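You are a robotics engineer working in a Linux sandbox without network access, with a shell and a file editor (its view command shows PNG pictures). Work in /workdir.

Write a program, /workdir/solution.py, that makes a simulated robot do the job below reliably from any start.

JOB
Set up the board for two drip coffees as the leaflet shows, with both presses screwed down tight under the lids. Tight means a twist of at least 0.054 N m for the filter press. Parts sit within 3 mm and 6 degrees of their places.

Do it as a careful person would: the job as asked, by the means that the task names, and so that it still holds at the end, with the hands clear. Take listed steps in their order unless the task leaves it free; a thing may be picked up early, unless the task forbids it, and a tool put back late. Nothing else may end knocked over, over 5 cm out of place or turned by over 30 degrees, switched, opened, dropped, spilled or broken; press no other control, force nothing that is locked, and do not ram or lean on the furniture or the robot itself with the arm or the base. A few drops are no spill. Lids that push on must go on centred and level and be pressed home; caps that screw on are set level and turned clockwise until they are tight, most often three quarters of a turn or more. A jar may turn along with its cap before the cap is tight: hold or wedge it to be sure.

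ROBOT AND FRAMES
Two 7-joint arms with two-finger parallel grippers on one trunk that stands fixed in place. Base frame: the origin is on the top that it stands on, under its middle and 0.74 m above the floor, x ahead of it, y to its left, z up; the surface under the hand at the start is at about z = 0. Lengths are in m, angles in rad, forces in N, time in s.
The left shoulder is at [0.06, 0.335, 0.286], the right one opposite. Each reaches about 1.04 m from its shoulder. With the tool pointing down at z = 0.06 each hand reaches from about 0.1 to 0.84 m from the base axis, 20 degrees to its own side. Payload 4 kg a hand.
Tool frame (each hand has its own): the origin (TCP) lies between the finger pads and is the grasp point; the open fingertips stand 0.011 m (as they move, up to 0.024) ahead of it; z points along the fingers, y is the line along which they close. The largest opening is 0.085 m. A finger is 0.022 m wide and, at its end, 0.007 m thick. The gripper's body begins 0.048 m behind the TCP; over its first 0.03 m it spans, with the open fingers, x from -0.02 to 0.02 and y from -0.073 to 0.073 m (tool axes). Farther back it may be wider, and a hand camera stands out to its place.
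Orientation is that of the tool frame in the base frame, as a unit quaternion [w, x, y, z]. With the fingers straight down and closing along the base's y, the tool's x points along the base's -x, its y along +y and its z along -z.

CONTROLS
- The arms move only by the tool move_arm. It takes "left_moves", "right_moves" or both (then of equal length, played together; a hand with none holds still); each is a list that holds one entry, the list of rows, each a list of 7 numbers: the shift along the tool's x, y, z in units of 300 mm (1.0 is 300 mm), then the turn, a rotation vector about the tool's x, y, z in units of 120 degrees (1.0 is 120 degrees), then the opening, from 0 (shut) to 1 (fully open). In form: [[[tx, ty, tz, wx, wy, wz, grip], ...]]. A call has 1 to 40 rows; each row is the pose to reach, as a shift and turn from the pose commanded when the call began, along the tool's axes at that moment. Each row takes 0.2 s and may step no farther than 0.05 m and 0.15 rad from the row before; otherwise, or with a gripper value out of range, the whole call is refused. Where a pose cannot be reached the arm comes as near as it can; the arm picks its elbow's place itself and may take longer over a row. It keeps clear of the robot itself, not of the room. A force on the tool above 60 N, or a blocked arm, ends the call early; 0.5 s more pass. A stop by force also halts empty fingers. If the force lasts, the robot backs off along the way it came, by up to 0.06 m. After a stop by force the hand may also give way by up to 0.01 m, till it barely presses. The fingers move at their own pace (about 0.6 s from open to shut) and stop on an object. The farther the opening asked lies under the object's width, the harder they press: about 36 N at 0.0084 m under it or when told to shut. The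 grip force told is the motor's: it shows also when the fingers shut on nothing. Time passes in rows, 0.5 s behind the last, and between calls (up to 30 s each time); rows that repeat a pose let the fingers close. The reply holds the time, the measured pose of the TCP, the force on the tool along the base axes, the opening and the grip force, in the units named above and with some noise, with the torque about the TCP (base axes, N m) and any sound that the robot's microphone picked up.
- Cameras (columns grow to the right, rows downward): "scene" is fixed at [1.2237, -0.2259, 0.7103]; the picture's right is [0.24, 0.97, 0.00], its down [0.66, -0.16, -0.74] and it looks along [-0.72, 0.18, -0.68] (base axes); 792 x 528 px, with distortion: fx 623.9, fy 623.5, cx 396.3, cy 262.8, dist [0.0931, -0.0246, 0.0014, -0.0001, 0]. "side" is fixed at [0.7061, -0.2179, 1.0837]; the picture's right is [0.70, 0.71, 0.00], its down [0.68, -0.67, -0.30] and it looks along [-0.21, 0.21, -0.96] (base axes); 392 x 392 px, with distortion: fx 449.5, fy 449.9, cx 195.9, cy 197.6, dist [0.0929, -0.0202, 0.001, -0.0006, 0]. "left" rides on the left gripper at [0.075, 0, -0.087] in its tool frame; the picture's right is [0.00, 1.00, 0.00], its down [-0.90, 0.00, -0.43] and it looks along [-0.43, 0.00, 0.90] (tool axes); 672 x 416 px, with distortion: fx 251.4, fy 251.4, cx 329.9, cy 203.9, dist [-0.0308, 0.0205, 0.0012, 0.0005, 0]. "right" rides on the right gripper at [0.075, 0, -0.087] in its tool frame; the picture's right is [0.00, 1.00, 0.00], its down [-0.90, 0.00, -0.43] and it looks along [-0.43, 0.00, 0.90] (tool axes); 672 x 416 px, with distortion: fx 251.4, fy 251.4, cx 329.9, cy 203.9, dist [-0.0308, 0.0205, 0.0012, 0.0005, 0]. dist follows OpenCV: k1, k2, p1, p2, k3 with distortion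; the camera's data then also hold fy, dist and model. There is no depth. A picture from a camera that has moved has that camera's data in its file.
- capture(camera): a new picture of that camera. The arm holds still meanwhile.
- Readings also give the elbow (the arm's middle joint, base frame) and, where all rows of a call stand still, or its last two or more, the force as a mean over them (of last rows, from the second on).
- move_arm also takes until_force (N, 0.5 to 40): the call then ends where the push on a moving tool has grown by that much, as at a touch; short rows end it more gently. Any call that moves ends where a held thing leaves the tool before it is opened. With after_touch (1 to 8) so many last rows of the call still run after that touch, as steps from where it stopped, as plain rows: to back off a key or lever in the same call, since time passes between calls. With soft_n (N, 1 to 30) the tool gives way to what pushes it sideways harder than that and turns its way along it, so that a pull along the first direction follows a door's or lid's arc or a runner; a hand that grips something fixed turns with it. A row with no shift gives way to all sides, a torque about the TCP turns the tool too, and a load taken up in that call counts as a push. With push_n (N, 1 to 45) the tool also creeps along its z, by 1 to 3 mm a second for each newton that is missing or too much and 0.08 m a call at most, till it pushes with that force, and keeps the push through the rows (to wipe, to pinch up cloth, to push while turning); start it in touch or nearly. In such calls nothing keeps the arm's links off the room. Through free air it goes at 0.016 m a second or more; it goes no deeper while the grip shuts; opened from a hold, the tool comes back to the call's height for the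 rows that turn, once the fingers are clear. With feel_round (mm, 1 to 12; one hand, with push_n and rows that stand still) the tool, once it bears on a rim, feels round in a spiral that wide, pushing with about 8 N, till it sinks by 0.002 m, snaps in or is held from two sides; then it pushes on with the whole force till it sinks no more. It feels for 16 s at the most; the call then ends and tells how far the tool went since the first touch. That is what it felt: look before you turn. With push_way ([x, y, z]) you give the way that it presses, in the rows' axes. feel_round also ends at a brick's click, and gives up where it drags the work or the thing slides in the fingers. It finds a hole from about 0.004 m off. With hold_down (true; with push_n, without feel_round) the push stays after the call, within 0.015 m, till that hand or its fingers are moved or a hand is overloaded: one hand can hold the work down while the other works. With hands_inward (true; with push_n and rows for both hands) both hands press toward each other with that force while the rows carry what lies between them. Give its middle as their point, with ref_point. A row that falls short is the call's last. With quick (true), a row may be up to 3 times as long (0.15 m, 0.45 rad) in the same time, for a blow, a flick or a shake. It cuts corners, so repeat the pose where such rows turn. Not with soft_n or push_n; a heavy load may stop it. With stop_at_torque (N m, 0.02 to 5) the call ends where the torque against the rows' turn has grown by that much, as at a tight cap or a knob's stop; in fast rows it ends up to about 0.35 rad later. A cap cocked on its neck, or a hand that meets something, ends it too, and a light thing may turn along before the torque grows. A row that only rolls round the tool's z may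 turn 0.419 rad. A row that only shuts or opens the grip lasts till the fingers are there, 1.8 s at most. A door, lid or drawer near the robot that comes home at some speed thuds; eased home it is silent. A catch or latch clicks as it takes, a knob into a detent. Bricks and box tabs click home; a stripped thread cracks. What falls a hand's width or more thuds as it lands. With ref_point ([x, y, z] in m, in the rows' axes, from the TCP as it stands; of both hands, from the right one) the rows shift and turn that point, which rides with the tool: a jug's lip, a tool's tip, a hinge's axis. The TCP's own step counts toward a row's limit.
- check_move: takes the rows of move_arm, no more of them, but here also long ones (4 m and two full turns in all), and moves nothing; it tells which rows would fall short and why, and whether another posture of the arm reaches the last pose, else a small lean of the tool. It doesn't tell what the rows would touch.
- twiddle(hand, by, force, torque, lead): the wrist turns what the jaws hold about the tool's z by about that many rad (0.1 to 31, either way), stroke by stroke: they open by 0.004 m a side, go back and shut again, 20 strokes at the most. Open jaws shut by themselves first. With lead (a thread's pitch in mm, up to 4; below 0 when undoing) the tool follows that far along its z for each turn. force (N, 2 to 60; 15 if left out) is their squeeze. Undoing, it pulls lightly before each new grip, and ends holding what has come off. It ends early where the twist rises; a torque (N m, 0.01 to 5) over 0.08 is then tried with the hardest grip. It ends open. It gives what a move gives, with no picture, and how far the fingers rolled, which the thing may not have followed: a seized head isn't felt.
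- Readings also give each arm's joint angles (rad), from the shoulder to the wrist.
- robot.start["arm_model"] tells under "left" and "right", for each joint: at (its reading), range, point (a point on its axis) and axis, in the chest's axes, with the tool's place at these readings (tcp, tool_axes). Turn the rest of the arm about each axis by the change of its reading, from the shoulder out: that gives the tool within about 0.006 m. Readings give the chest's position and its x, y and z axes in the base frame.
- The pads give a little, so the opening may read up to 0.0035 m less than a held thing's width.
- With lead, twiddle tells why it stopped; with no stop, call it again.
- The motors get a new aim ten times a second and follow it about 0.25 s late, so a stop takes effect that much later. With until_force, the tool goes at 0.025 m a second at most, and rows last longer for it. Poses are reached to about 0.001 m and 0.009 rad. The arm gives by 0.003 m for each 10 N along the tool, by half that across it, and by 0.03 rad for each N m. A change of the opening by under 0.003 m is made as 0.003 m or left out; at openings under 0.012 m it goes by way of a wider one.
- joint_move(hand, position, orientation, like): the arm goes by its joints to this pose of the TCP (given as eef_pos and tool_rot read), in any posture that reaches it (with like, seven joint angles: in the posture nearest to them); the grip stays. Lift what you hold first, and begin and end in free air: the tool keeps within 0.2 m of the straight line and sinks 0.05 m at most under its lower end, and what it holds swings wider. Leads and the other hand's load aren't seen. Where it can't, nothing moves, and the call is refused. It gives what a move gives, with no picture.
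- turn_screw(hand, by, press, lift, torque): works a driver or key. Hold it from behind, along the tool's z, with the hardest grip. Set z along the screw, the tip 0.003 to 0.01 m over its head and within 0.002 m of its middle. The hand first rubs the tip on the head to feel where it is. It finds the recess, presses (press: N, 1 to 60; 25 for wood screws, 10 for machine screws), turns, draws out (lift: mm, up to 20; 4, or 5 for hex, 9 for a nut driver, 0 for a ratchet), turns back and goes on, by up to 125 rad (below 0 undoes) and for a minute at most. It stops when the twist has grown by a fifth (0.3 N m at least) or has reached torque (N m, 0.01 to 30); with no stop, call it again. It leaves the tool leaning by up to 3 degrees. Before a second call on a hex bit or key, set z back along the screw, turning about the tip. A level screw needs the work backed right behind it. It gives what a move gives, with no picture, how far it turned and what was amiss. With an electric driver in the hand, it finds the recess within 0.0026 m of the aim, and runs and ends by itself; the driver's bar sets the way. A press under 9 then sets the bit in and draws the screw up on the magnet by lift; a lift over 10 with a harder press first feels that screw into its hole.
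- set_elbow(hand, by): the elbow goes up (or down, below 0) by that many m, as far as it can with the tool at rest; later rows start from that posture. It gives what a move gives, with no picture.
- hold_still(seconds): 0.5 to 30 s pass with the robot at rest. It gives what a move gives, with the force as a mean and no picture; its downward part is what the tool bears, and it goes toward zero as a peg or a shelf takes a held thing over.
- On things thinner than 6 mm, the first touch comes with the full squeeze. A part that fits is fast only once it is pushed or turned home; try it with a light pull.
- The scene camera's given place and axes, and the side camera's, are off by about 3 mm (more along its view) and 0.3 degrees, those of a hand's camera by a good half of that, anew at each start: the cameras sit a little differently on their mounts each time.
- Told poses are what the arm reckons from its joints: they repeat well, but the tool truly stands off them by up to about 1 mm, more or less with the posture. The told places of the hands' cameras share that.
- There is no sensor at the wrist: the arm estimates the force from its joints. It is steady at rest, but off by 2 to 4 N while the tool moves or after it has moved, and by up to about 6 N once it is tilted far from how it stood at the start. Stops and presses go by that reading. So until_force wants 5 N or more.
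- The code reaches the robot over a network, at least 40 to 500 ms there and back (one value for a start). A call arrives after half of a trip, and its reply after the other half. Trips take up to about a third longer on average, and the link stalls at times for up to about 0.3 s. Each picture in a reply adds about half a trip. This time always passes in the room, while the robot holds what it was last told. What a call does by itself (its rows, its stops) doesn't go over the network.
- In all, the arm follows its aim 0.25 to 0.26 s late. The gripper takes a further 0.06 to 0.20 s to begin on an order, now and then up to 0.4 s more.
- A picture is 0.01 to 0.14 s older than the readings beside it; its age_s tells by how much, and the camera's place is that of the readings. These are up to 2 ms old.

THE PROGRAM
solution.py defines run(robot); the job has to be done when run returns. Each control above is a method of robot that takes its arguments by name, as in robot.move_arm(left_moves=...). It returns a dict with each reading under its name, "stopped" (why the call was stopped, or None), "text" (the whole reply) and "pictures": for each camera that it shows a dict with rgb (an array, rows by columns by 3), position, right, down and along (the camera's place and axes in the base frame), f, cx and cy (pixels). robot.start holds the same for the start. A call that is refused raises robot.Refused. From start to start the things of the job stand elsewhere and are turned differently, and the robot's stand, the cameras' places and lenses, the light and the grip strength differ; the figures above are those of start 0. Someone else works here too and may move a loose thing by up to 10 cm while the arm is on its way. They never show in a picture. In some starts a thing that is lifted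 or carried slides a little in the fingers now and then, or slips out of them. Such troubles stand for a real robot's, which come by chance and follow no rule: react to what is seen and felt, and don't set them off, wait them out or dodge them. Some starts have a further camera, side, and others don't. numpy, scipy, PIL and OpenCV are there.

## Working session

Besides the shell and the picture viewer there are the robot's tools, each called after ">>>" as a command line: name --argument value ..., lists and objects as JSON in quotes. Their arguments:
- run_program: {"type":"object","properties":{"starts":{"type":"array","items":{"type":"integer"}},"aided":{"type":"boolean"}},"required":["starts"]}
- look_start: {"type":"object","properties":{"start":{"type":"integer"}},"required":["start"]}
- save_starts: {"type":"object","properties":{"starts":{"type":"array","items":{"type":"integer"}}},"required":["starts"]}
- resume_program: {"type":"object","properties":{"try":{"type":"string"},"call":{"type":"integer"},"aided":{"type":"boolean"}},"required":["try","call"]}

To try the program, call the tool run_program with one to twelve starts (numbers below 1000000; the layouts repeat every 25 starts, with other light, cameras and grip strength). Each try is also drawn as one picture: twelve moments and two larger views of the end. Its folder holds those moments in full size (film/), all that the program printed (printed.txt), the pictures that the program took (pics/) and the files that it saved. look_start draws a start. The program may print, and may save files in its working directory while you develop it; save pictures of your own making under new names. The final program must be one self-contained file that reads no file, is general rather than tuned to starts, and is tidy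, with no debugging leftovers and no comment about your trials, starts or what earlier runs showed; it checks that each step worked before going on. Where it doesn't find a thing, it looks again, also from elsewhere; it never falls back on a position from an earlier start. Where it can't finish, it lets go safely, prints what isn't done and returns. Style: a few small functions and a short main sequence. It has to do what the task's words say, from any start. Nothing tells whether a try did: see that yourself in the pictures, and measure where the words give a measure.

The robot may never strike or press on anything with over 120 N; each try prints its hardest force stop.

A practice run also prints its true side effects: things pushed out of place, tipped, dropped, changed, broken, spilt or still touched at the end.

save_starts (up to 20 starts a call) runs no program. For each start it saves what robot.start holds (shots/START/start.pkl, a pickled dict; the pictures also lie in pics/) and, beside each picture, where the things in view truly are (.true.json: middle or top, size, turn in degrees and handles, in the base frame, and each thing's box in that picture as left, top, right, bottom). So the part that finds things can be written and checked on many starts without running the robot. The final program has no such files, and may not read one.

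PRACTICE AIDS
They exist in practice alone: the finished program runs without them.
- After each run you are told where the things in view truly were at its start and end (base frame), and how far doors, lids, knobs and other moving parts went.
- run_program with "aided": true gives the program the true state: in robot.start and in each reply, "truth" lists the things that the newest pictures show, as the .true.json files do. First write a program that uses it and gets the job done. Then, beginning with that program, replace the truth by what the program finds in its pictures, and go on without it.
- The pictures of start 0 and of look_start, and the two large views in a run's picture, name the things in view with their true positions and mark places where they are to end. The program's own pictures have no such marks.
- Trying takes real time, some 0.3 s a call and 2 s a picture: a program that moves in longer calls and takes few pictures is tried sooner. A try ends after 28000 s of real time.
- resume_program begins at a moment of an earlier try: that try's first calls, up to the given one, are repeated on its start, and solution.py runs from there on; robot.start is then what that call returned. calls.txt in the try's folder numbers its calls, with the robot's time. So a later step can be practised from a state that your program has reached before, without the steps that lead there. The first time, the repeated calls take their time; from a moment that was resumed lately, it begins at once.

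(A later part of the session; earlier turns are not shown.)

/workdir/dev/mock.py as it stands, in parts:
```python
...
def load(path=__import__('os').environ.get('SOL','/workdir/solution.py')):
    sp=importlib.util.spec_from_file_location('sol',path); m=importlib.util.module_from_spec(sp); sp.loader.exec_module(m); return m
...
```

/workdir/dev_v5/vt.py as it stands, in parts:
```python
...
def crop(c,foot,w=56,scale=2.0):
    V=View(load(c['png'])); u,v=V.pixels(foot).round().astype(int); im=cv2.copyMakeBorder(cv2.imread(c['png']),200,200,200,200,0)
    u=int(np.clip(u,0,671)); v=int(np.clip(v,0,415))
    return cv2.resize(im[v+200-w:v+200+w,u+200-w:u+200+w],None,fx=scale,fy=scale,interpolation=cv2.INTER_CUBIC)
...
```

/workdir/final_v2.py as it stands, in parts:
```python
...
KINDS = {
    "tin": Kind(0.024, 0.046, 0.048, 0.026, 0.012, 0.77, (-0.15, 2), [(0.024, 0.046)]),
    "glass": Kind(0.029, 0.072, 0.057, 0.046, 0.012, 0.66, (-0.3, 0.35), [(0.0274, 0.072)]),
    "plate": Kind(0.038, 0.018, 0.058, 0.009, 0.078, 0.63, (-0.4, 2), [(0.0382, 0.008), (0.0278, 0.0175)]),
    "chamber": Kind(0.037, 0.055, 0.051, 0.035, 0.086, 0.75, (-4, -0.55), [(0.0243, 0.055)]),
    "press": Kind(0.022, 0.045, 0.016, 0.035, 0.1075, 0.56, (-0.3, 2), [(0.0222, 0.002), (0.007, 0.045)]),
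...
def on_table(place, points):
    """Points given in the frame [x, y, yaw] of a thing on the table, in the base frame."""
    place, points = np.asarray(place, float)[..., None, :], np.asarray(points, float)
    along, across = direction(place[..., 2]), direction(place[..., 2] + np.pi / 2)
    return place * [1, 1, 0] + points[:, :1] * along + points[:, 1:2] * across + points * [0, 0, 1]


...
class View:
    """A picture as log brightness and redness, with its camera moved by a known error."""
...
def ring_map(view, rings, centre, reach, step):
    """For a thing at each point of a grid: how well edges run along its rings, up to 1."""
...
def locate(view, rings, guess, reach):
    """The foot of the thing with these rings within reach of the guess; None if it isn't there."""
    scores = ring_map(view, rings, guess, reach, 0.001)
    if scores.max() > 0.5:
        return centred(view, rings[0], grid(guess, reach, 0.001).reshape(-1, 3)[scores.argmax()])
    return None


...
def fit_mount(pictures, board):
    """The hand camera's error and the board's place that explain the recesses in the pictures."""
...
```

>>> run_program --starts '[112,113,114,115,116,117,118,119,120,121,122,123]'

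```text
start 112: the program ran to its end; ended at 1833 s after 1040 calls; force stops 0; side effects: none; picture: runs/047_start112/film.png
truly, at the start (base frame, m): coffee serving board middle [0.458, 0.055, 0.01], turned 176.0 degrees; coffee glass middle [0.479, -0.122, 0.036], turned -148.0 degrees; drip plate middle [0.779, 0.235, 0.009], turned 26.0 degrees; filter chamber middle [0.622, -0.057, 0.028], turned -20.0 degrees; filter lid middle [0.725, -0.113, 0.017], turned -170.0 degrees; coffee glass middle [0.372, 0.221, 0.036], turned -21.0 degrees; drip plate middle [0.228, 0.159, 0.009], turned -118.0 degrees; filter chamber middle [0.319, -0.167, 0.028], turned -51.0 degrees; filter lid middle [0.202, 0.05, 0.017], turned -122.0 degrees; condensed milk tin middle [0.607, 0.233, 0.023], turned 64.0 degrees; filter press middle [0.723, 0.078, 0.023], turned 125.0 degrees; filter press middle [0.357, -0.049, 0.023], turned -173.0 degrees; drip coffee leaflet middle [0.614, -0.296, 0.133], turned 175.0 degrees
truly, at the end (base frame, m): coffee serving board middle [0.458, 0.055, 0.01], turned 176.0 degrees; coffee glass middle [0.374, 0.061, 0.048], turned -145.0 degrees; drip plate middle [0.373, 0.062, 0.087], turned -9.0 degrees; filter chamber middle [0.542, 0.05, 0.114], turned -3.0 degrees; filter lid middle [0.373, 0.061, 0.152], turned -110.0 degrees; coffee glass middle [0.543, 0.049, 0.048], turned -35.0 degrees; drip plate middle [0.542, 0.05, 0.087], turned -146.0 degrees; filter chamber middle [0.373, 0.061, 0.114], turned -3.0 degrees; filter lid middle [0.542, 0.049, 0.152], turned -91.0 degrees; condensed milk tin middle [0.457, 0.056, 0.035], turned 40.0 degrees
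Trouble: the left arm was stopped on its way

start 113: the program ran to its end; ended at 1320 s after 934 calls; force stops 0; side effects: none; picture: runs/047_start113/film.png
truly, at the start (base frame, m): coffee serving board middle [0.548, 0.052, 0.01], turned 176.0 degrees; coffee glass middle [0.924, -0.076, 0.036], turned 89.0 degrees; drip plate middle [0.749, 0.116, 0.009], turned -19.0 degrees; filter chamber middle [0.542, 0.239, 0.028], turned -130.0 degrees; filter lid middle [0.83, 0.013, 0.017], turned -94.0 degrees; coffee glass middle [0.076, 0.093, 0.036], turned -150.0 degrees; drip plate middle [0.314, 0.11, 0.009], turned 60.0 degrees; filter chamber middle [0.319, -0.034, 0.028], turned 74.0 degrees; filter lid middle [0.185, -0.18, 0.017], turned 40.0 degrees; condensed milk tin middle [0.41, -0.131, 0.023], turned -138.0 degrees; filter press middle [0.633, -0.07, 0.023], turned -22.0 degrees; filter press middle [0.217, 0.218, 0.023], turned -96.0 degrees; drip coffee leaflet middle [0.637, -0.282, 0.133], turned 178.0 degrees
truly, at the end (base frame, m): coffee serving board middle [0.548, 0.052, 0.01], turned 176.0 degrees; coffee glass middle [0.634, 0.046, 0.048], turned 119.0 degrees; drip plate middle [0.633, 0.046, 0.087], turned -36.0 degrees; filter chamber middle [0.464, 0.058, 0.114], turned 177.0 degrees; filter lid middle [0.633, 0.046, 0.152], turned -99.0 degrees; coffee glass middle [0.464, 0.059, 0.048], turned -101.0 degrees; drip plate middle [0.463, 0.058, 0.087], turned 67.0 degrees; filter chamber middle [0.633, 0.046, 0.114], turned 177.0 degrees; filter lid middle [0.464, 0.057, 0.152], turned 80.0 degrees; condensed milk tin middle [0.549, 0.052, 0.035], turned -115.0 degrees; filter press middle [0.464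, 0.058, 0.127], turned -20.0 degrees; filter press middle [0.633, 0.046, 0.127], turned -127.0 degrees

start 114: the program ran to its end; ended at 377 s after 284 calls; force stops 0; side effects: ph pot0 is still touched; picture: runs/047_start114/film.png
truly, at the start (base frame, m): coffee serving board middle [0.549, -0.154, 0.01], turned 82.0 degrees; coffee glass middle [0.419, -0.039, 0.036], turned 111.0 degrees; drip plate middle [0.313, -0.083, 0.009], turned -4.0 degrees; filter chamber middle [0.479, 0.123, 0.028], turned 35.0 degrees; filter lid middle [0.062, -0.102, 0.017], turned -66.0 degrees; coffee glass middle [0.679, -0.185, 0.036], turned -37.0 degrees; drip plate middle [0.71, -0.089, 0.009], turned 2.0 degrees; filter chamber middle [0.772, 0.049, 0.028], turned 178.0 degrees; filter lid middle [0.882, -0.025, 0.017], turned -88.0 degrees; condensed milk tin middle [0.244, 0.069, 0.023], turned 72.0 degrees; filter press middle [0.24, 0.155, 0.023], turned -27.0 degrees; filter press middle [0.815, 0.204, 0.023], turned -77.0 degrees; drip coffee leaflet middle [0.517, 0.298, 0.133], turned -6.0 degrees
truly, at the end (base frame, m): coffee serving board middle [0.549, -0.154, 0.01], turned 82.0 degrees; coffee glass middle [0.536, -0.238, 0.048], turned 106.0 degrees; drip plate middle [0.561, -0.069, 0.087], turned -21.0 degrees; filter chamber middle [0.684, -0.329, 0.866], turned 90.0 degrees; filter lid middle [0.062, -0.102, 0.017], turned -66.0 degrees; coffee glass middle [0.562, -0.07, 0.048], turned -17.0 degrees; drip plate middle [0.535, -0.237, 0.087], turned -8.0 degrees; filter chamber middle [0.772, 0.049, 0.028], turned 178.0 degrees; filter lid middle [0.882, -0.025, 0.017], turned -88.0 degrees; condensed milk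 tin middle [0.549, -0.153, 0.035], turned 27.0 degrees; filter press middle [0.24, 0.155, 0.023], turned -27.0 degrees; filter press middle [0.815, 0.204, 0.023], turned -77.0 degrees
Trouble: a chamber did not go into its place
Trouble: a chamber did not go into its place
Trouble: a chamber did not go into its place
Trouble: a chamber did not go into its place
Trouble: a chamber did not go into its place
Trouble: a chamber did not go into its place
Trouble: a chamber did not go into its place
Trouble: a chamber did not go into its place
Stopped, as there was too much trouble. Not done: chamber, chamber, press, press, lid, lid

start 115: the program ran to its end; ended at 1335 s after 852 calls; force stops 0; side effects: none; picture: runs/047_start115/film.png
truly, at the start (base frame, m): coffee serving board middle [0.273, 0.22, 0.01], turned 144.0 degrees; coffee glass middle [0.578, 0.358, 0.036], turned 8.0 degrees; drip plate middle [0.517, 0.532, 0.009], turned 148.0 degrees; filter chamber middle [0.67, 0.538, 0.028], turned -43.0 degrees; filter lid middle [0.358, 0.35, 0.017], turned 152.0 degrees; coffee glass middle [0.227, -0.001, 0.036], turned 125.0 degrees; drip plate middle [0.05, 0.153, 0.009], turned 101.0 degrees; filter chamber middle [0.176, -0.111, 0.028], turned 59.0 degrees; filter lid middle [-0.028, -0.142, 0.017], turned 2.0 degrees; condensed milk tin middle [0.643, 0.242, 0.023], turned 9.0 degrees; filter press middle [0.654, 0.424, 0.023], turned -180.0 degrees; filter press middle [0.354, -0.054, 0.023], turned 162.0 degrees; drip coffee leaflet middle [0.58, -0.087, 0.133], turned -134.0 degrees
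truly, at the end (base frame, m): coffee serving board middle [0.273, 0.22, 0.01], turned 144.0 degrees; coffee glass middle [0.202, 0.271, 0.054], turned 39.0 degrees; drip plate middle [0.517, 0.532, 0.009], turned 148.0 degrees; filter chamber middle [0.67, 0.538, 0.028], turned -43.0 degrees; filter lid middle [0.358, 0.35, 0.017], turned 152.0 degrees; coffee glass middle [0.341, 0.171, 0.048], turned 156.0 degrees; drip plate middle [0.05, 0.153, 0.009], turned 101.0 degrees; filter chamber middle [0.176, -0.111, 0.028], turned 59.0 degrees; filter lid middle [-0.028, -0.142, 0.017], turned 2.0 degrees; condensed milk tin middle [0.273, 0.221, 0.035], turned 1.0 degrees; filter press middle [0.654, 0.424, 0.023], turned -180.0 degrees; filter press middle [0.354, -0.054, 0.023], turned 162.0 degrees
Trouble: a glass does not sit well
Trouble: a glass does not sit well
Trouble: a glass does not sit well
Trouble: a glass does not sit well
Trouble: a glass does not sit well
Trouble: a glass does not sit well
Trouble: a glass does not sit well
Trouble: a glass does not sit well
Stopped, as there was too much trouble. Not done: glass, plate, plate, chamber, chamber, press, press, lid, lid

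start 116: the program ran to its end; ended at 1174 s after 903 calls; force stops 0; side effects: none; picture: runs/047_start116/film.png
truly, at the start (base frame, m): coffee serving board middle [0.5, -0.103, 0.01], turned -2.0 degrees; coffee glass middle [0.372, -0.216, 0.036], turned 32.0 degrees; drip plate middle [0.189, -0.217, 0.009], turned 123.0 degrees; filter chamber middle [0.299, 0.062, 0.028], turned -142.0 degrees; filter lid middle [0.18, 0.117, 0.017], turned -155.0 degrees; coffee glass middle [0.698, -0.039, 0.036], turned -166.0 degrees; drip plate middle [0.626, 0.066, 0.009], turned 16.0 degrees; filter chamber middle [0.938, -0.061, 0.028], turned 134.0 degrees; filter lid middle [0.667, -0.221, 0.017], turned -140.0 degrees; condensed milk tin middle [0.089, -0.103, 0.023], turned -36.0 degrees; filter press middle [0.42, 0.083, 0.023], turned -35.0 degrees; filter press middle [0.815, -0.045, 0.023], turned -63.0 degrees; drip coffee leaflet middle [0.475, 0.282, 0.133], turned -1.0 degrees
truly, at the end (base frame, m): coffee serving board middle [0.5, -0.103, 0.01], turned -2.0 degrees; coffee glass middle [0.585, -0.106, 0.048], turned 30.0 degrees; drip plate middle [0.585, -0.106, 0.087], turned 88.0 degrees; filter chamber middle [0.414, -0.098, 0.114], turned -179.0 degrees; filter lid middle [0.414, -0.099, 0.152], turned 163.0 degrees; coffee glass middle [0.414, -0.099, 0.048], turned -161.0 degrees; drip plate middle [0.415, -0.099, 0.087], turned 13.0 degrees; filter chamber middle [0.585, -0.105, 0.114], turned -2.0 degrees; filter lid middle [0.585, -0.105, 0.152], turned -127.0 degrees; condensed milk tin middle [0.5, -0.102, 0.035], turned -39.0 degrees; filter press middle [0.414, -0.098, 0.127], turned -48.0 degrees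; filter press middle [0.585, -0.105, 0.127], turned -60.0 degrees

start 117: the program ran to its end; ended at 1428 s after 921 calls; force stops 0; side effects: none; picture: runs/047_start117/film.png
truly, at the start (base frame, m): coffee serving board middle [0.197, -0.118, 0.01], turned -68.0 degrees; coffee glass middle [0.185, 0.1, 0.036], turned -145.0 degrees; drip plate middle [0.398, 0.426, 0.009], turned 145.0 degrees; filter chamber middle [0.299, 0.221, 0.028], turned -21.0 degrees; filter lid middle [0.17, 0.342, 0.017], turned 34.0 degrees; coffee glass middle [0.42, -0.481, 0.036], turned -63.0 degrees; drip plate middle [0.177, -0.363, 0.009], turned -81.0 degrees; filter chamber middle [0.398, -0.174, 0.028], turned -59.0 degrees; filter lid middle [0.385, -0.277, 0.017], turned 89.0 degrees; condensed milk tin middle [0.428, 0.187, 0.023], turned 140.0 degrees; filter press middle [0.35, 0.008, 0.023], turned -47.0 degrees; filter press middle [0.282, -0.316, 0.023], turned 14.0 degrees; drip coffee leaflet middle [0.613, 0.084, 0.133], turned -87.0 degrees
truly, at the end (base frame, m): coffee serving board middle [0.197, -0.118, 0.01], turned -68.0 degrees; coffee glass middle [0.229, -0.197, 0.048], turned -157.0 degrees; drip plate middle [0.229, -0.196, 0.087], turned 52.0 degrees; filter chamber middle [0.229, -0.196, 0.114], turned -68.0 degrees; filter lid middle [0.166, -0.038, 0.152], turned -47.0 degrees; coffee glass middle [0.166, -0.038, 0.048], turned -32.0 degrees; drip plate middle [0.165, -0.038, 0.087], turned -171.0 degrees; filter chamber middle [0.166, -0.039, 0.114], turned -68.0 degrees; filter lid middle [0.229, -0.196, 0.152], turned 79.0 degrees; condensed milk tin middle [0.198, -0.117, 0.035], turned 88.0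 degrees; filter press middle [0.166, -0.039, 0.127], turned -72.0 degrees

start 118: the program ran to its end; ended at 1561 s after 985 calls; force stops 0; side effects: none; picture: runs/047_start118/film.png
truly, at the start (base frame, m): coffee serving board middle [0.235, 0.05, 0.01], turned -90.0 degrees; coffee glass middle [0.229, 0.475, 0.036], turned 174.0 degrees; drip plate middle [0.2, 0.265, 0.009], turned -148.0 degrees; filter chamber middle [0.407, 0.11, 0.028], turned 171.0 degrees; filter lid middle [0.484, 0.288, 0.017], turned -8.0 degrees; coffee glass middle [0.227, -0.338, 0.036], turned -56.0 degrees; drip plate middle [0.263, -0.214, 0.009], turned 60.0 degrees; filter chamber middle [0.404, -0.274, 0.028], turned -13.0 degrees; filter lid middle [0.415, -0.375, 0.017], turned -132.0 degrees; condensed milk tin middle [0.115, -0.001, 0.023], turned 9.0 degrees; filter press middle [0.341, 0.468, 0.023], turned 125.0 degrees; filter press middle [0.375, 0.021, 0.023], turned 58.0 degrees; drip coffee leaflet middle [0.57, 0.006, 0.133], turned -91.0 degrees
truly, at the end (base frame, m): coffee serving board middle [0.235, 0.05, 0.01], turned -90.0 degrees; coffee glass middle [0.236, -0.035, 0.048], turned 30.0 degrees; drip plate middle [0.236, 0.134, 0.087], turned -168.0 degrees; filter chamber middle [0.235, -0.036, 0.114], turned -89.0 degrees; filter lid middle [0.235, -0.037, 0.152], turned -31.0 degrees; coffee glass middle [0.236, 0.134, 0.048], turned -6.0 degrees; drip plate middle [0.236, -0.035, 0.087], turned 88.0 degrees; filter chamber middle [0.235, 0.134, 0.114], turned 91.0 degrees; filter lid middle [0.235, 0.133, 0.152], turned -56.0 degrees; condensed milk tin middle [0.235, 0.049, 0.035], turned 49.0 degrees

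start 119: the program ran to its end; ended at 1573 s after 959 calls; force stops 0; side effects: none; picture: runs/047_start119/film.png
truly, at the start (base frame, m): coffee serving board middle [0.503, 0.085, 0.01], turned 175.0 degrees; coffee glass middle [0.506, -0.061, 0.036], turned 139.0 degrees; drip plate middle [0.682, -0.118, 0.009], turned -18.0 degrees; filter chamber middle [0.991, 0.099, 0.028], turned 79.0 degrees; filter lid middle [0.83, -0.186, 0.017], turned 46.0 degrees; coffee glass middle [0.076, -0.165, 0.036], turned 126.0 degrees; drip plate middle [0.257, 0.162, 0.009], turned 129.0 degrees; filter chamber middle [0.246, -0.142, 0.028], turned -51.0 degrees; filter lid middle [0.373, -0.078, 0.017], turned -80.0 degrees; condensed milk tin middle [0.719, 0.052, 0.023], turned -127.0 degrees; filter press middle [0.662, 0.201, 0.023], turned 84.0 degrees; filter press middle [0.192, -0.027, 0.023], turned -74.0 degrees; drip coffee leaflet middle [0.504, -0.319, 0.133], turned 179.0 degrees
truly, at the end (base frame, m): coffee serving board middle [0.503, 0.085, 0.01], turned 175.0 degrees; coffee glass middle [0.42, 0.093, 0.048], turned 142.0 degrees; drip plate middle [0.589, 0.079, 0.087], turned 11.0 degrees; filter chamber middle [0.589, 0.078, 0.114], turned -4.0 degrees; filter lid middle [0.589, 0.078, 0.152], turned 110.0 degrees; coffee glass middle [0.588, 0.079, 0.048], turned 144.0 degrees; drip plate middle [0.42, 0.093, 0.087], turned 135.0 degrees; filter chamber middle [0.42, 0.092, 0.114], turned -4.0 degrees; filter lid middle [0.419, 0.092, 0.152], turned -61.0 degrees; condensed milk tin middle [0.504, 0.085, 0.035], turned -133.0 degrees; filter press middle [0.589, 0.078, 0.127], turned 72.0 degrees; filter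 press middle [0.42, 0.092, 0.127], turned -39.0 degrees

start 120: the program ran to its end; ended at 1238 s after 923 calls; force stops 0; side effects: none; picture: runs/047_start120/film.png
truly, at the start (base frame, m): coffee serving board middle [0.545, 0.158, 0.01], turned 31.0 degrees; coffee glass middle [0.57, -0.014, 0.036], turned -119.0 degrees; drip plate middle [0.931, 0.078, 0.009], turned 106.0 degrees; filter chamber middle [0.865, -0.138, 0.028], turned -69.0 degrees; filter lid middle [0.77, 0.223, 0.017], turned 115.0 degrees; coffee glass middle [0.315, -0.024, 0.036], turned -86.0 degrees; drip plate middle [0.15, 0.17, 0.009], turned -27.0 degrees; filter chamber middle [0.321, 0.066, 0.028], turned -155.0 degrees; filter lid middle [0.214, -0.03, 0.017], turned -38.0 degrees; condensed milk tin middle [0.508, -0.119, 0.023], turned -96.0 degrees; filter press middle [0.665, -0.048, 0.023], turned 53.0 degrees; filter press middle [0.13, 0.001, 0.023], turned 116.0 degrees; drip coffee leaflet middle [0.431, -0.282, 0.133], turned 179.0 degrees
truly, at the end (base frame, m): coffee serving board middle [0.545, 0.158, 0.01], turned 31.0 degrees; coffee glass middle [0.618, 0.202, 0.048], turned -102.0 degrees; drip plate middle [0.472, 0.114, 0.087], turned 96.0 degrees; filter chamber middle [0.473, 0.114, 0.114], turned 31.0 degrees; filter lid middle [0.472, 0.114, 0.152], turned 96.0 degrees; coffee glass middle [0.472, 0.114, 0.048], turned -57.0 degrees; drip plate middle [0.616, 0.202, 0.087], turned -57.0 degrees; filter chamber middle [0.617, 0.202, 0.114], turned -148.0 degrees; filter lid middle [0.617, 0.203, 0.152], turned 15.0 degrees; condensed milk tin middle [0.546, 0.158, 0.035], turned -71.0 degrees; filter press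 middle [0.473, 0.114, 0.127], turned 99.0 degrees; filter press middle [0.617, 0.202, 0.127], turned 127.0 degrees

start 121: the program ran to its end; ended at 1373 s after 1010 calls; force stops 0; side effects: none; picture: runs/047_start121/film.png
truly, at the start (base frame, m): coffee serving board middle [0.189, 0.171, 0.01], turned 95.0 degrees; coffee glass middle [0.513, 0.292, 0.036], turned 142.0 degrees; drip plate middle [0.178, 0.393, 0.009], turned 72.0 degrees; filter chamber middle [0.355, 0.299, 0.028], turned -22.0 degrees; filter lid middle [0.312, 0.568, 0.017], turned -3.0 degrees; coffee glass middle [0.131, -0.088, 0.036], turned -19.0 degrees; drip plate middle [0.26, -0.375, 0.009], turned 152.0 degrees; filter chamber middle [0.392, 0.025, 0.028], turned 14.0 degrees; filter lid middle [0.19, -0.181, 0.017], turned -31.0 degrees; condensed milk tin middle [0.252, -0.02, 0.023], turned 10.0 degrees; filter press middle [0.355, 0.201, 0.023], turned 133.0 degrees; filter press middle [0.415, -0.176, 0.023], turned -72.0 degrees; drip coffee leaflet middle [0.587, -0.003, 0.133], turned -87.0 degrees
truly, at the end (base frame, m): coffee serving board middle [0.189, 0.171, 0.01], turned 95.0 degrees; coffee glass middle [0.182, 0.256, 0.048], turned 79.0 degrees; drip plate middle [0.183, 0.255, 0.087], turned -50.0 degrees; filter lid middle [0.182, 0.256, 0.152], turned -109.0 degrees; coffee glass middle [0.197, 0.087, 0.048], turned -24.0 degrees; drip plate middle [0.196, 0.088, 0.087], turned -123.0 degrees; filter chamber middle [0.196, 0.089, 0.114], turned 95.0 degrees; filter lid middle [0.196, 0.089, 0.152], turned 21.0 degrees; condensed milk tin middle [0.19, 0.171, 0.035], turned 28.0 degrees; filter press middle [0.196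, 0.089, 0.127], turned 144.0 degrees; filter press middle [0.182, 0.255, 0.127], turned -63.0 degrees

start 122: the program ran to its end; ended at 2379 s after 1422 calls; force stops 0; side effects: none; picture: runs/047_start122/film.png
truly, at the start (base frame, m): coffee serving board middle [0.488, -0.175, 0.01], turned -140.0 degrees; coffee glass middle [0.404, 0.063, 0.036], turned 119.0 degrees; drip plate middle [0.17, -0.139, 0.009], turned -152.0 degrees; filter chamber middle [0.294, 0.104, 0.028], turned -93.0 degrees; filter lid middle [0.3, -0.003, 0.017], turned -117.0 degrees; coffee glass middle [0.708, -0.026, 0.036], turned 114.0 degrees; drip plate middle [0.728, -0.208, 0.009], turned 101.0 degrees; filter chamber middle [0.628, 0.107, 0.028], turned 148.0 degrees; filter lid middle [0.945, -0.202, 0.017], turned 165.0 degrees; condensed milk tin middle [0.531, 0.033, 0.023], turned 55.0 degrees; filter press middle [0.523, 0.112, 0.023], turned -148.0 degrees; filter press middle [0.859, 0.0, 0.023], turned 103.0 degrees; drip coffee leaflet middle [0.604, 0.296, 0.133], turned -8.0 degrees
truly, at the end (base frame, m): coffee serving board middle [0.488, -0.175, 0.01], turned -140.0 degrees; coffee glass middle [0.423, -0.23, 0.048], turned 121.0 degrees; drip plate middle [0.551, -0.12, 0.087], turned 156.0 degrees; filter chamber middle [0.422, -0.23, 0.114], turned -139.0 degrees; filter lid middle [0.3, -0.003, 0.017], turned -117.0 degrees; coffee glass middle [0.552, -0.12, 0.048], turned 112.0 degrees; drip plate middle [0.422, -0.23, 0.087], turned 106.0 degrees; filter chamber middle [0.552, -0.12, 0.114], turned 37.0 degrees; filter lid middle [0.945, -0.202, 0.017], turned 165.0 degrees; condensed milk tin middle [0.487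, -0.175, 0.035], turned 16.0 degrees; filter press middle [0.557, 0.134, 0.023], turned 32.0 degrees; filter press middle [0.859, 0.0, 0.023], turned 103.0 degrees; drip coffee leaflet middle [0.604, 0.296, 0.133], turned -8.0 degrees
Trouble: the left arm was stopped on its way
Trouble: the left arm was stopped on its way
Trouble: the right arm was stopped on its way
Trouble: the right arm was stopped on its way
Trouble: a press is not where it was
Trouble: a press is not where it was
Trouble: a press is not where it was
Trouble: a press is not where it was
Trouble: a press is not where it was
Trouble: a press is not where it was
Trouble: a press is not where it was
Stopped, as there was too much trouble. Not done: press, press, lid, lid

start 123: the program ran to its end; ended at 1196 s after 884 calls; force stops 0; side effects: none; picture: runs/047_start123/film.png
truly, at the start (base frame, m): coffee serving board middle [0.493, -0.053, 0.01], turned 3.0 degrees; coffee glass middle [0.337, -0.22, 0.036], turned 99.0 degrees; drip plate middle [0.259, -0.025, 0.009], turned 67.0 degrees; filter chamber middle [0.546, 0.115, 0.028], turned 117.0 degrees; filter lid middle [0.268, 0.232, 0.017], turned 108.0 degrees; coffee glass middle [0.708, 0.036, 0.036], turned -177.0 degrees; drip plate middle [0.742, -0.256, 0.009], turned -15.0 degrees; filter chamber middle [0.821, 0.013, 0.028], turned 20.0 degrees; filter lid middle [0.929, 0.117, 0.017], turned 108.0 degrees; condensed milk tin middle [0.398, 0.151, 0.023], turned -176.0 degrees; filter press middle [0.139, -0.072, 0.023], turned 91.0 degrees; filter press middle [0.923, -0.167, 0.023], turned -113.0 degrees; drip coffee leaflet middle [0.548, 0.322, 0.133], turned 4.0 degrees
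truly, at the end (base frame, m): coffee serving board middle [0.493, -0.053, 0.01], turned 3.0 degrees; coffee glass middle [0.409, -0.057, 0.048], turned 112.0 degrees; drip plate middle [0.578, -0.049, 0.087], turned 35.0 degrees; filter chamber middle [0.409, -0.056, 0.114], turned 3.0 degrees; filter lid middle [0.408, -0.057, 0.152], turned 139.0 degrees; coffee glass middle [0.578, -0.048, 0.048], turned 178.0 degrees; drip plate middle [0.408, -0.057, 0.087], turned 16.0 degrees; filter chamber middle [0.578, -0.048, 0.114], turned 2.0 degrees; filter lid middle [0.578, -0.048, 0.152], turned 114.0 degrees; condensed milk tin middle [0.493, -0.052, 0.035], turned 162.0 degrees; filter press middle [0.409, -0.056, 0.127], turned 49.0 degrees
```

```bash
cd /workdir; cmp solution.py final_v2.py && echo same; cd runs/047_start114; tail -62 calls.txt | tr '\n' ';'; ls pics/*.png | sort -t/ -k2 -n | tail -14
```

```text
same
223 300.5 s check_move;224 300.6 s capture;225 301.8 s move_arm;226 301.9 s check_move;227 302.9 s move_arm;228 304.1 s move_arm;229 306.5 s move_arm;230 307.9 s move_arm;231 309.2 s move_arm;232 312.8 s joint_move;233 314.0 s move_arm;234 314.1 s check_move;235 315.1 s move_arm;236 316.2 s move_arm;237 318.5 s move_arm;238 320.2 s move_arm;239 321.7 s move_arm;240 321.8 s check_move;241 322.8 s move_arm;242 324.0 s move_arm;243 326.4 s move_arm;244 327.9 s move_arm;245 329.2 s move_arm;246 329.3 s check_move;247 330.2 s move_arm;248 331.4 s move_arm;249 333.7 s move_arm;250 335.1 s move_arm;251 336.6 s move_arm;252 336.7 s check_move;253 337.7 s move_arm;254 338.9 s move_arm;255 341.4 s move_arm;256 342.9 s move_arm;257 344.2 s move_arm;258 344.3 s check_move;259 345.3 s move_arm;260 346.4 s move_arm;261 348.7 s move_arm;262 350.2 s move_arm;263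 351.5 s move_arm;264 351.7 s check_move;265 352.6 s move_arm;266 353.9 s move_arm;267 356.1 s move_arm;268 357.6 s move_arm;269 359.1 s move_arm;270 359.2 s check_move;271 360.2 s move_arm;272 361.4 s move_arm;273 363.1 s move_arm;274 364.5 s move_arm;275 365.9 s move_arm;276 365.9 s check_move;277 366.9 s move_arm;278 368.1 s move_arm;279 369.8 s move_arm;280 371.2 s move_arm;281 372.2 s move_arm;282 374.6 s joint_move;283 376.4 s joint_move;284 376.5 s check_move;pics/158_right.png
pics/166_right.png
pics/178_right.png
pics/185_right.png
pics/189_right.png
pics/197_right.png
pics/208_right.png
pics/215_right.png
pics/218_right.png
pics/225_right.png
pics/236_right.png
pics/243_right.png
pics/246_right.png
pics/255_right.png
```

View /workdir/runs/047_start114/film.png

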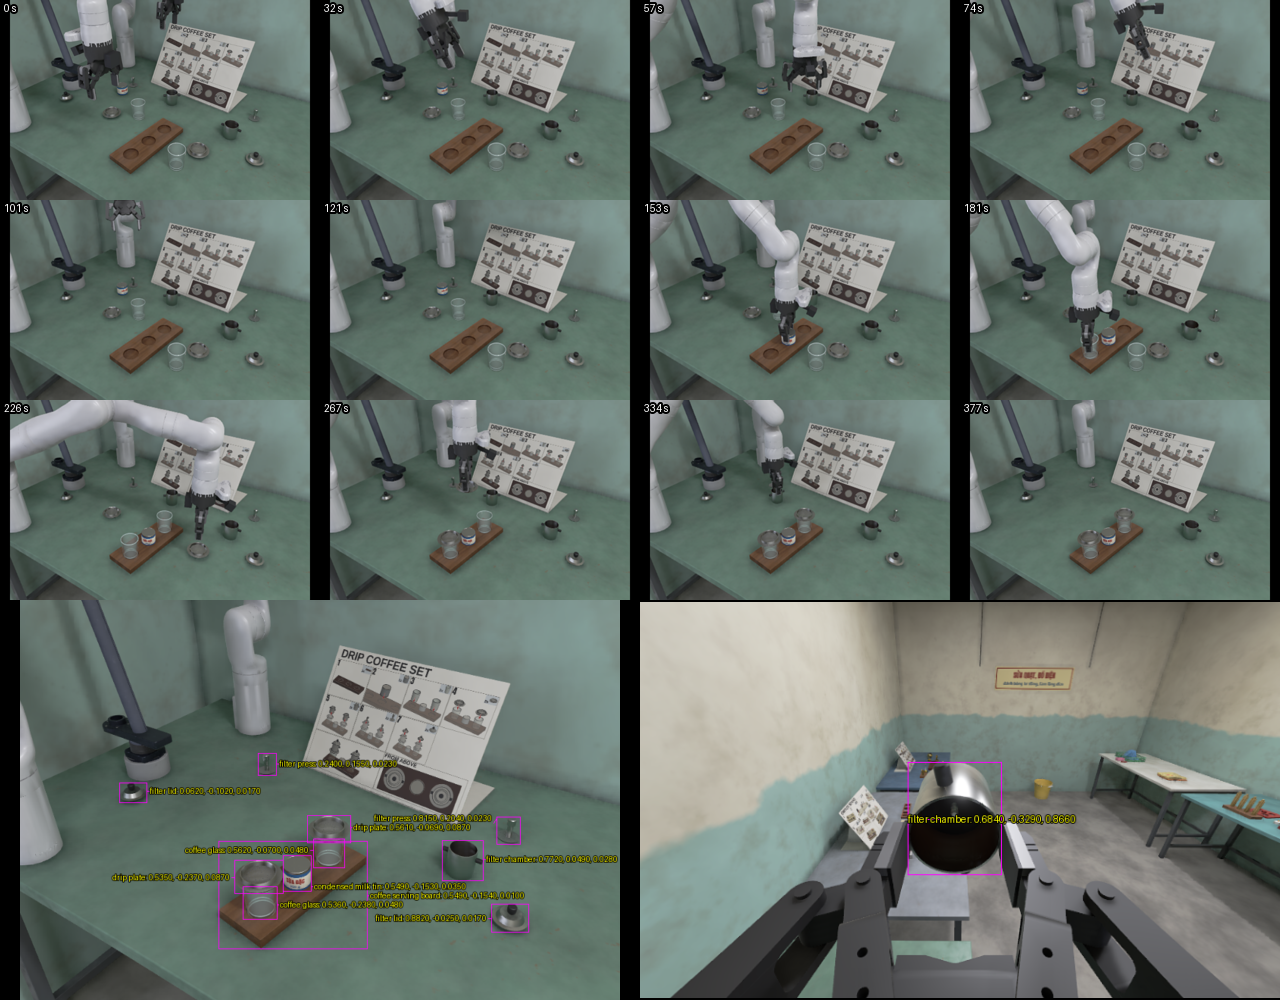

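```bash
cd /workdir/runs/047_start115; python3 - <<'EOF'
import cv2,glob,json,numpy as np
fs=sorted(glob.glob('pics/*.png'),key=lambda f:int(f[5:].split('_')[0]))
for f in fs[20:75]:
    j=json.load(open(f[:-4]+'.json')); print(f[5:-4],np.round(j['position'],3),np.round(j['along'],2),end=' | ')
EOF
echo; awk '$1>=130 && $1<=215' calls.txt | tr '\n' ';'
```

```text
090_left [ 0.044 -0.193  0.439] [-0.   -0.01 -1.  ] | 091_scene [-0.382 -0.25   0.756] [ 0.58  0.44 -0.68] | 092_side [0.135 0.066 1.157] [ 0.11  0.18 -0.98] | 099_left [0.716 0.23  0.224] [-0.42  0.06 -0.9 ] | 103_left [0.717 0.229 0.134] [-0.42  0.06 -0.9 ] | 127_right [0.487 0.104 0.226] [-0.3  -0.31 -0.9 ] | 131_right [0.484 0.104 0.136] [-0.3  -0.31 -0.9 ] | 138_right [0.277 0.233 0.243] [-0.15 -0.4  -0.9 ] | 151_right [0.277 0.233 0.227] [-0.15 -0.4  -0.9 ] | 157_right [0.259 0.065 0.244] [-0.19 -0.38 -0.9 ] | 161_right [0.259 0.064 0.154] [-0.2  -0.38 -0.9 ] | 168_right [0.338 0.185 0.243] [ 0.04 -0.43 -0.9 ] | 181_right [0.339 0.184 0.252] [ 0.04 -0.43 -0.9 ] | 189_left [0.653 0.359 0.243] [-0.43 -0.02 -0.9 ] | 193_left [0.654 0.36  0.153] [-0.43 -0.02 -0.9 ] | 218_right [0.254 0.113 0.244] [-0.17 -0.39 -0.9 ] | 222_right [0.253 0.115 0.154] [-0.17 -0.39 -0.9 ] | 229_right [0.202 0.284 0.244] [ 0.03 -0.43 -0.9 ] | 241_right [0.201 0.285 0.251] [ 0.03 -0.43 -0.9 ] | 246_right [0.267 0.291 0.255] [-0.4  -0.16 -0.9 ] | 249_right [0.264 0.29  0.165] [-0.4  -0.16 -0.9 ] | 254_right [0.201 0.284 0.242] [ 0.03 -0.43 -0.9 ] | 266_right [0.201 0.284 0.252] [ 0.03 -0.43 -0.9 ] | 270_right [0.186 0.333 0.256] [ 0.1  -0.42 -0.9 ] | 274_right [0.188 0.335 0.166] [ 0.1  -0.42 -0.9 ] | 279_right [0.199 0.284 0.252] [ 0.11 -0.42 -0.9 ] | 283_right [0.186 0.334 0.256] [ 0.1  -0.42 -0.9 ] | 286_right [0.188 0.335 0.166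] [ 0.1  -0.42 -0.9 ] | 294_right [0.577 0.33  0.42 ] [ 0.19  0.23 -0.95] | 297_right [0.451 0.214 0.439] [ 0.  0. -1.] | 300_right [0.278 0.052 0.435] [-0.07 -0.13 -0.99] | 307_left [0.657 0.432 0.439] [ 0.01 -0.   -1.  ] | 310_left [0.451 0.214 0.439] [ 0. -0. -1.] | 314_left [ 0.278 -0.06   0.435] [-0.07  0.13 -0.99] | 317_left [ 0.041 -0.22   0.439] [-0. -0. -1.] | 318_scene [-0.382 -0.25   0.756] [ 0.58  0.44 -0.68] | 319_side [0.135 0.066 1.157] [ 0.11  0.18 -0.98] | 330_right [0.211 0.283 0.252] [-0.22 -0.37 -0.9 ] | 334_right [0.186 0.334 0.255] [ 0.1  -0.42 -0.9 ] | 337_right [0.188 0.335 0.166] [ 0.1  -0.42 -0.9 ] | 342_right [0.198 0.284 0.251] [ 0.12 -0.42 -0.9 ] | 346_right [0.186 0.334 0.255] [ 0.1  -0.42 -0.9 ] | 350_right [0.188 0.336 0.166] [ 0.1  -0.42 -0.9 ] | 355_right [0.198 0.284 0.252] [ 0.11 -0.42 -0.9 ] | 359_right [0.186 0.333 0.256] [ 0.1  -0.42 -0.9 ] | 362_right [0.188 0.335 0.166] [ 0.1  -0.42 -0.9 ] | 367_right [0.198 0.284 0.252] [ 0.12 -0.42 -0.9 ] | 371_right [0.186 0.334 0.256] [ 0.1  -0.42 -0.9 ] | 375_right [0.188 0.336 0.165] [ 0.1  -0.42 -0.9 ] | 382_right [0.581 0.334 0.419] [ 0.19  0.23 -0.95] | 385_right [0.456 0.217 0.439] [ 0.  0. -1.] | 388_right [0.283 0.056 0.435] [-0.07 -0.12 -0.99] | 393_left [0.661 0.437 0.438] [ 0.  0. -1.] | 396_left [0.454 0.219 0.438] [ 0.01 -0.   -1.  ] | 400_left [ 0.283 -0.054  0.434] [-0.07  0.12 -0.99] | 
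130 234.2 s move_arm;131 234.6 s capture;132 236.0 s move_arm;133 239.9 s move_arm;134 240.4 s capture;135 242.7 s move_arm;136 244.6 s move_arm;137 245.8 s move_arm;138 248.9 s joint_move;139 250.1 s move_arm;140 250.6 s check_move;141 251.1 s capture;142 252.8 s move_arm;143 253.3 s check_move;144 254.6 s move_arm;145 256.2 s move_arm;146 260.2 s move_arm;147 261.3 s move_arm;148 262.7 s move_arm;149 264.8 s move_arm;150 266.2 s move_arm;151 266.6 s check_move;152 267.1 s capture;153 268.8 s move_arm;154 272.5 s joint_move;155 272.9 s check_move;156 276.6 s joint_move;157 278.2 s move_arm;158 278.7 s check_move;159 279.8 s move_arm;160 280.2 s capture;161 281.6 s move_arm;162 285.7 s move_arm;163 286.0 s capture;164 288.3 s move_arm;165 290.3 s move_arm;166 292.9 s move_arm;167 296.1 s joint_move;168 298.8 s joint_move;169 300.1 s move_arm;170 300.6 s check_move;171 302.0 s move_arm;172 303.5 s move_arm;173 307.9 s move_arm;174 309.1 s move_arm;175 310.6 s move_arm;176 312.7 s move_arm;177 314.1 s move_arm;178 317.3 s joint_move;179 319.6 s joint_move;180 320.0 s check_move;181 322.3 s joint_move;182 325.3 s joint_move;183 326.4 s move_arm;184 326.8 s check_move;185 328.0 s move_arm;186 328.4 s capture;187 329.8 s move_arm;188 333.7 s move_arm;189 334.1 s capture;190 336.4 s move_arm;191 339.1 s move_arm;192 340.4 s move_arm;193 343.8 s joint_move;194 344.9 s move_arm;195 345.3 s check_move;196 345.8 s capture;197 347.3 s move_arm;198 347.7 s check_move;199 349.1 s move_arm;200 350.8 s move_arm;201 354.7 s move_arm;202 355.8 s move_arm;203 357.2 s move_arm;204 359.2 s move_arm;205 361.3 s move_arm;206 361.8 s check_move;207 362.2 s capture;208 365.6 s move_arm;209 366.1 s check_move;210 367.2 s move_arm;211 367.7 s capture;212 369.0 s move_arm;213 373.0 s move_arm;214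 373.4 s capture;215 375.7 s move_arm;
```

View /workdir/runs/047_start115/film.png

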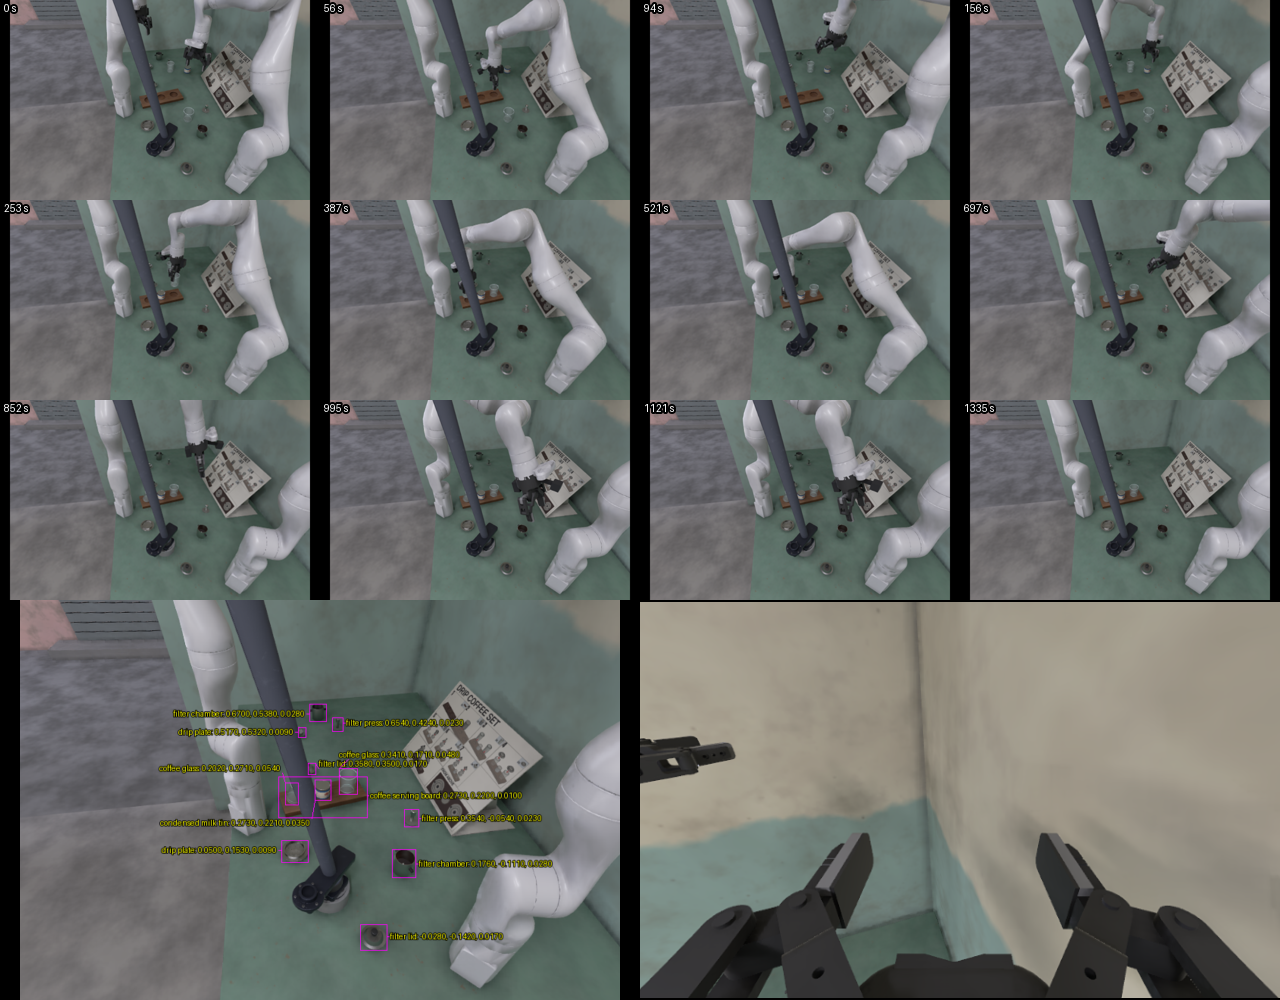

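```bash
cd /workdir; cat > dev/pv.py <<'EOF'
import sys,json,cv2,glob,numpy as np
sys.path.insert(0,'/workdir')
def names(run): return sorted((f.split('/')[-1][:-4] for f in glob.glob(f'/workdir/runs/{run}/pics/*.png')),key=lambda n:int(n.split('_')[0]))
def pic(run,n):
    j=json.load(open(f'/workdir/runs/{run}/pics/{n}.json')); j={k:np.array(v) if isinstance(v,list) else v for k,v in j.items()}
    j['rgb']=np.ascontiguousarray(cv2.imread(f'/workdir/runs/{run}/pics/{n}.png')[...,::-1]); return j
def sheet(run,sel,cols=3,size=(504,312),crop=None,out='/workdir/v/a.png'):
    ims=[]
    for n in sel:
        im=cv2.imread(f'/workdir/runs/{run}/pics/{n}.png')
        if crop: im=im[crop[2]:crop[3],crop[0]:crop[1]]
        im=cv2.resize(im,size,interpolation=cv2.INTER_CUBIC); cv2.putText(im,n,(5,20),0,0.7,(0,255,255),2); ims.append(im)
    while len(ims)%cols: ims.append(ims[0]*0)
    cv2.imwrite(out,np.vstack([np.hstack(ims[i:i+cols]) for i in range(0,len(ims),cols)]))
EOF
timeout 200 python3 - <<'EOF'
import sys; sys.path.insert(0,'/workdir/dev'); from pv import *
import final_v2 as S
np.set_printoptions(precision=2,suppress=True)
run='047_start115'
sel=[f'{n}_right' for n in (161,168,181,222,229,241,249,254,266,270,274,279)]
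sheet(run,sel,4,(400,400),(190,470,40,400))
fs=names(run); cal=[f for f in fs if 'right' in f][2:8]
mount,board=S.fit_mount([pic(run,n) for n in cal],np.array([0.273,0.22,np.radians(144)])); print(mount*1000,board)
rec=S.on_table(board,[(0.085,0,0)])[0]; print(rec*1000)
for n in ('229','241','246','249','254','266','270','274','279'):
    v=S.View(pic(run,n+'_right'),mount)
    r=S.locate(v,S.RECESS,rec+[0,0,0.02],0.01); g=S.locate(v,S.KINDS['glass'].rings,rec+[0,0,0.012],0.02)
    print(n,None if r is None else (r-rec)*1000,None if g is None else (g-rec)*1000, S.ring_map(v,S.KINDS['glass'].rings,rec+[0,0,0.012],0.02,0.001).max())
EOF
```

```text
[ 0.59 -0.55 -1.12 -2.75 -2.98 -0.33] [0.27 0.22 2.51]
[203.11 269.45   0.  ]
229 [ 0.1  0.  20. ] None 0.3942452073097229
241 [ 1.2   2.42 20.  ] [-5.68 -6.64 12.  ] 0.9195266962051392
246 [ 0.42  1.92 20.  ] [-8.12 -7.68 12.  ] 0.7477244734764099
249 [-0.14  2.2  20.  ] [-5.08 -4.14 12.  ] 0.5829068422317505
254 [ 0.  0. 20.] None 0.39740303158760065
266 None [ 1.66 -9.04 12.  ] 0.8742803335189819
270 None [ 3.7  -7.24 12.  ] 0.5720092058181763
274 None None 0.438751757144928
279 None [ 1.46 -8.84 12.  ] 0.8723909854888917
```

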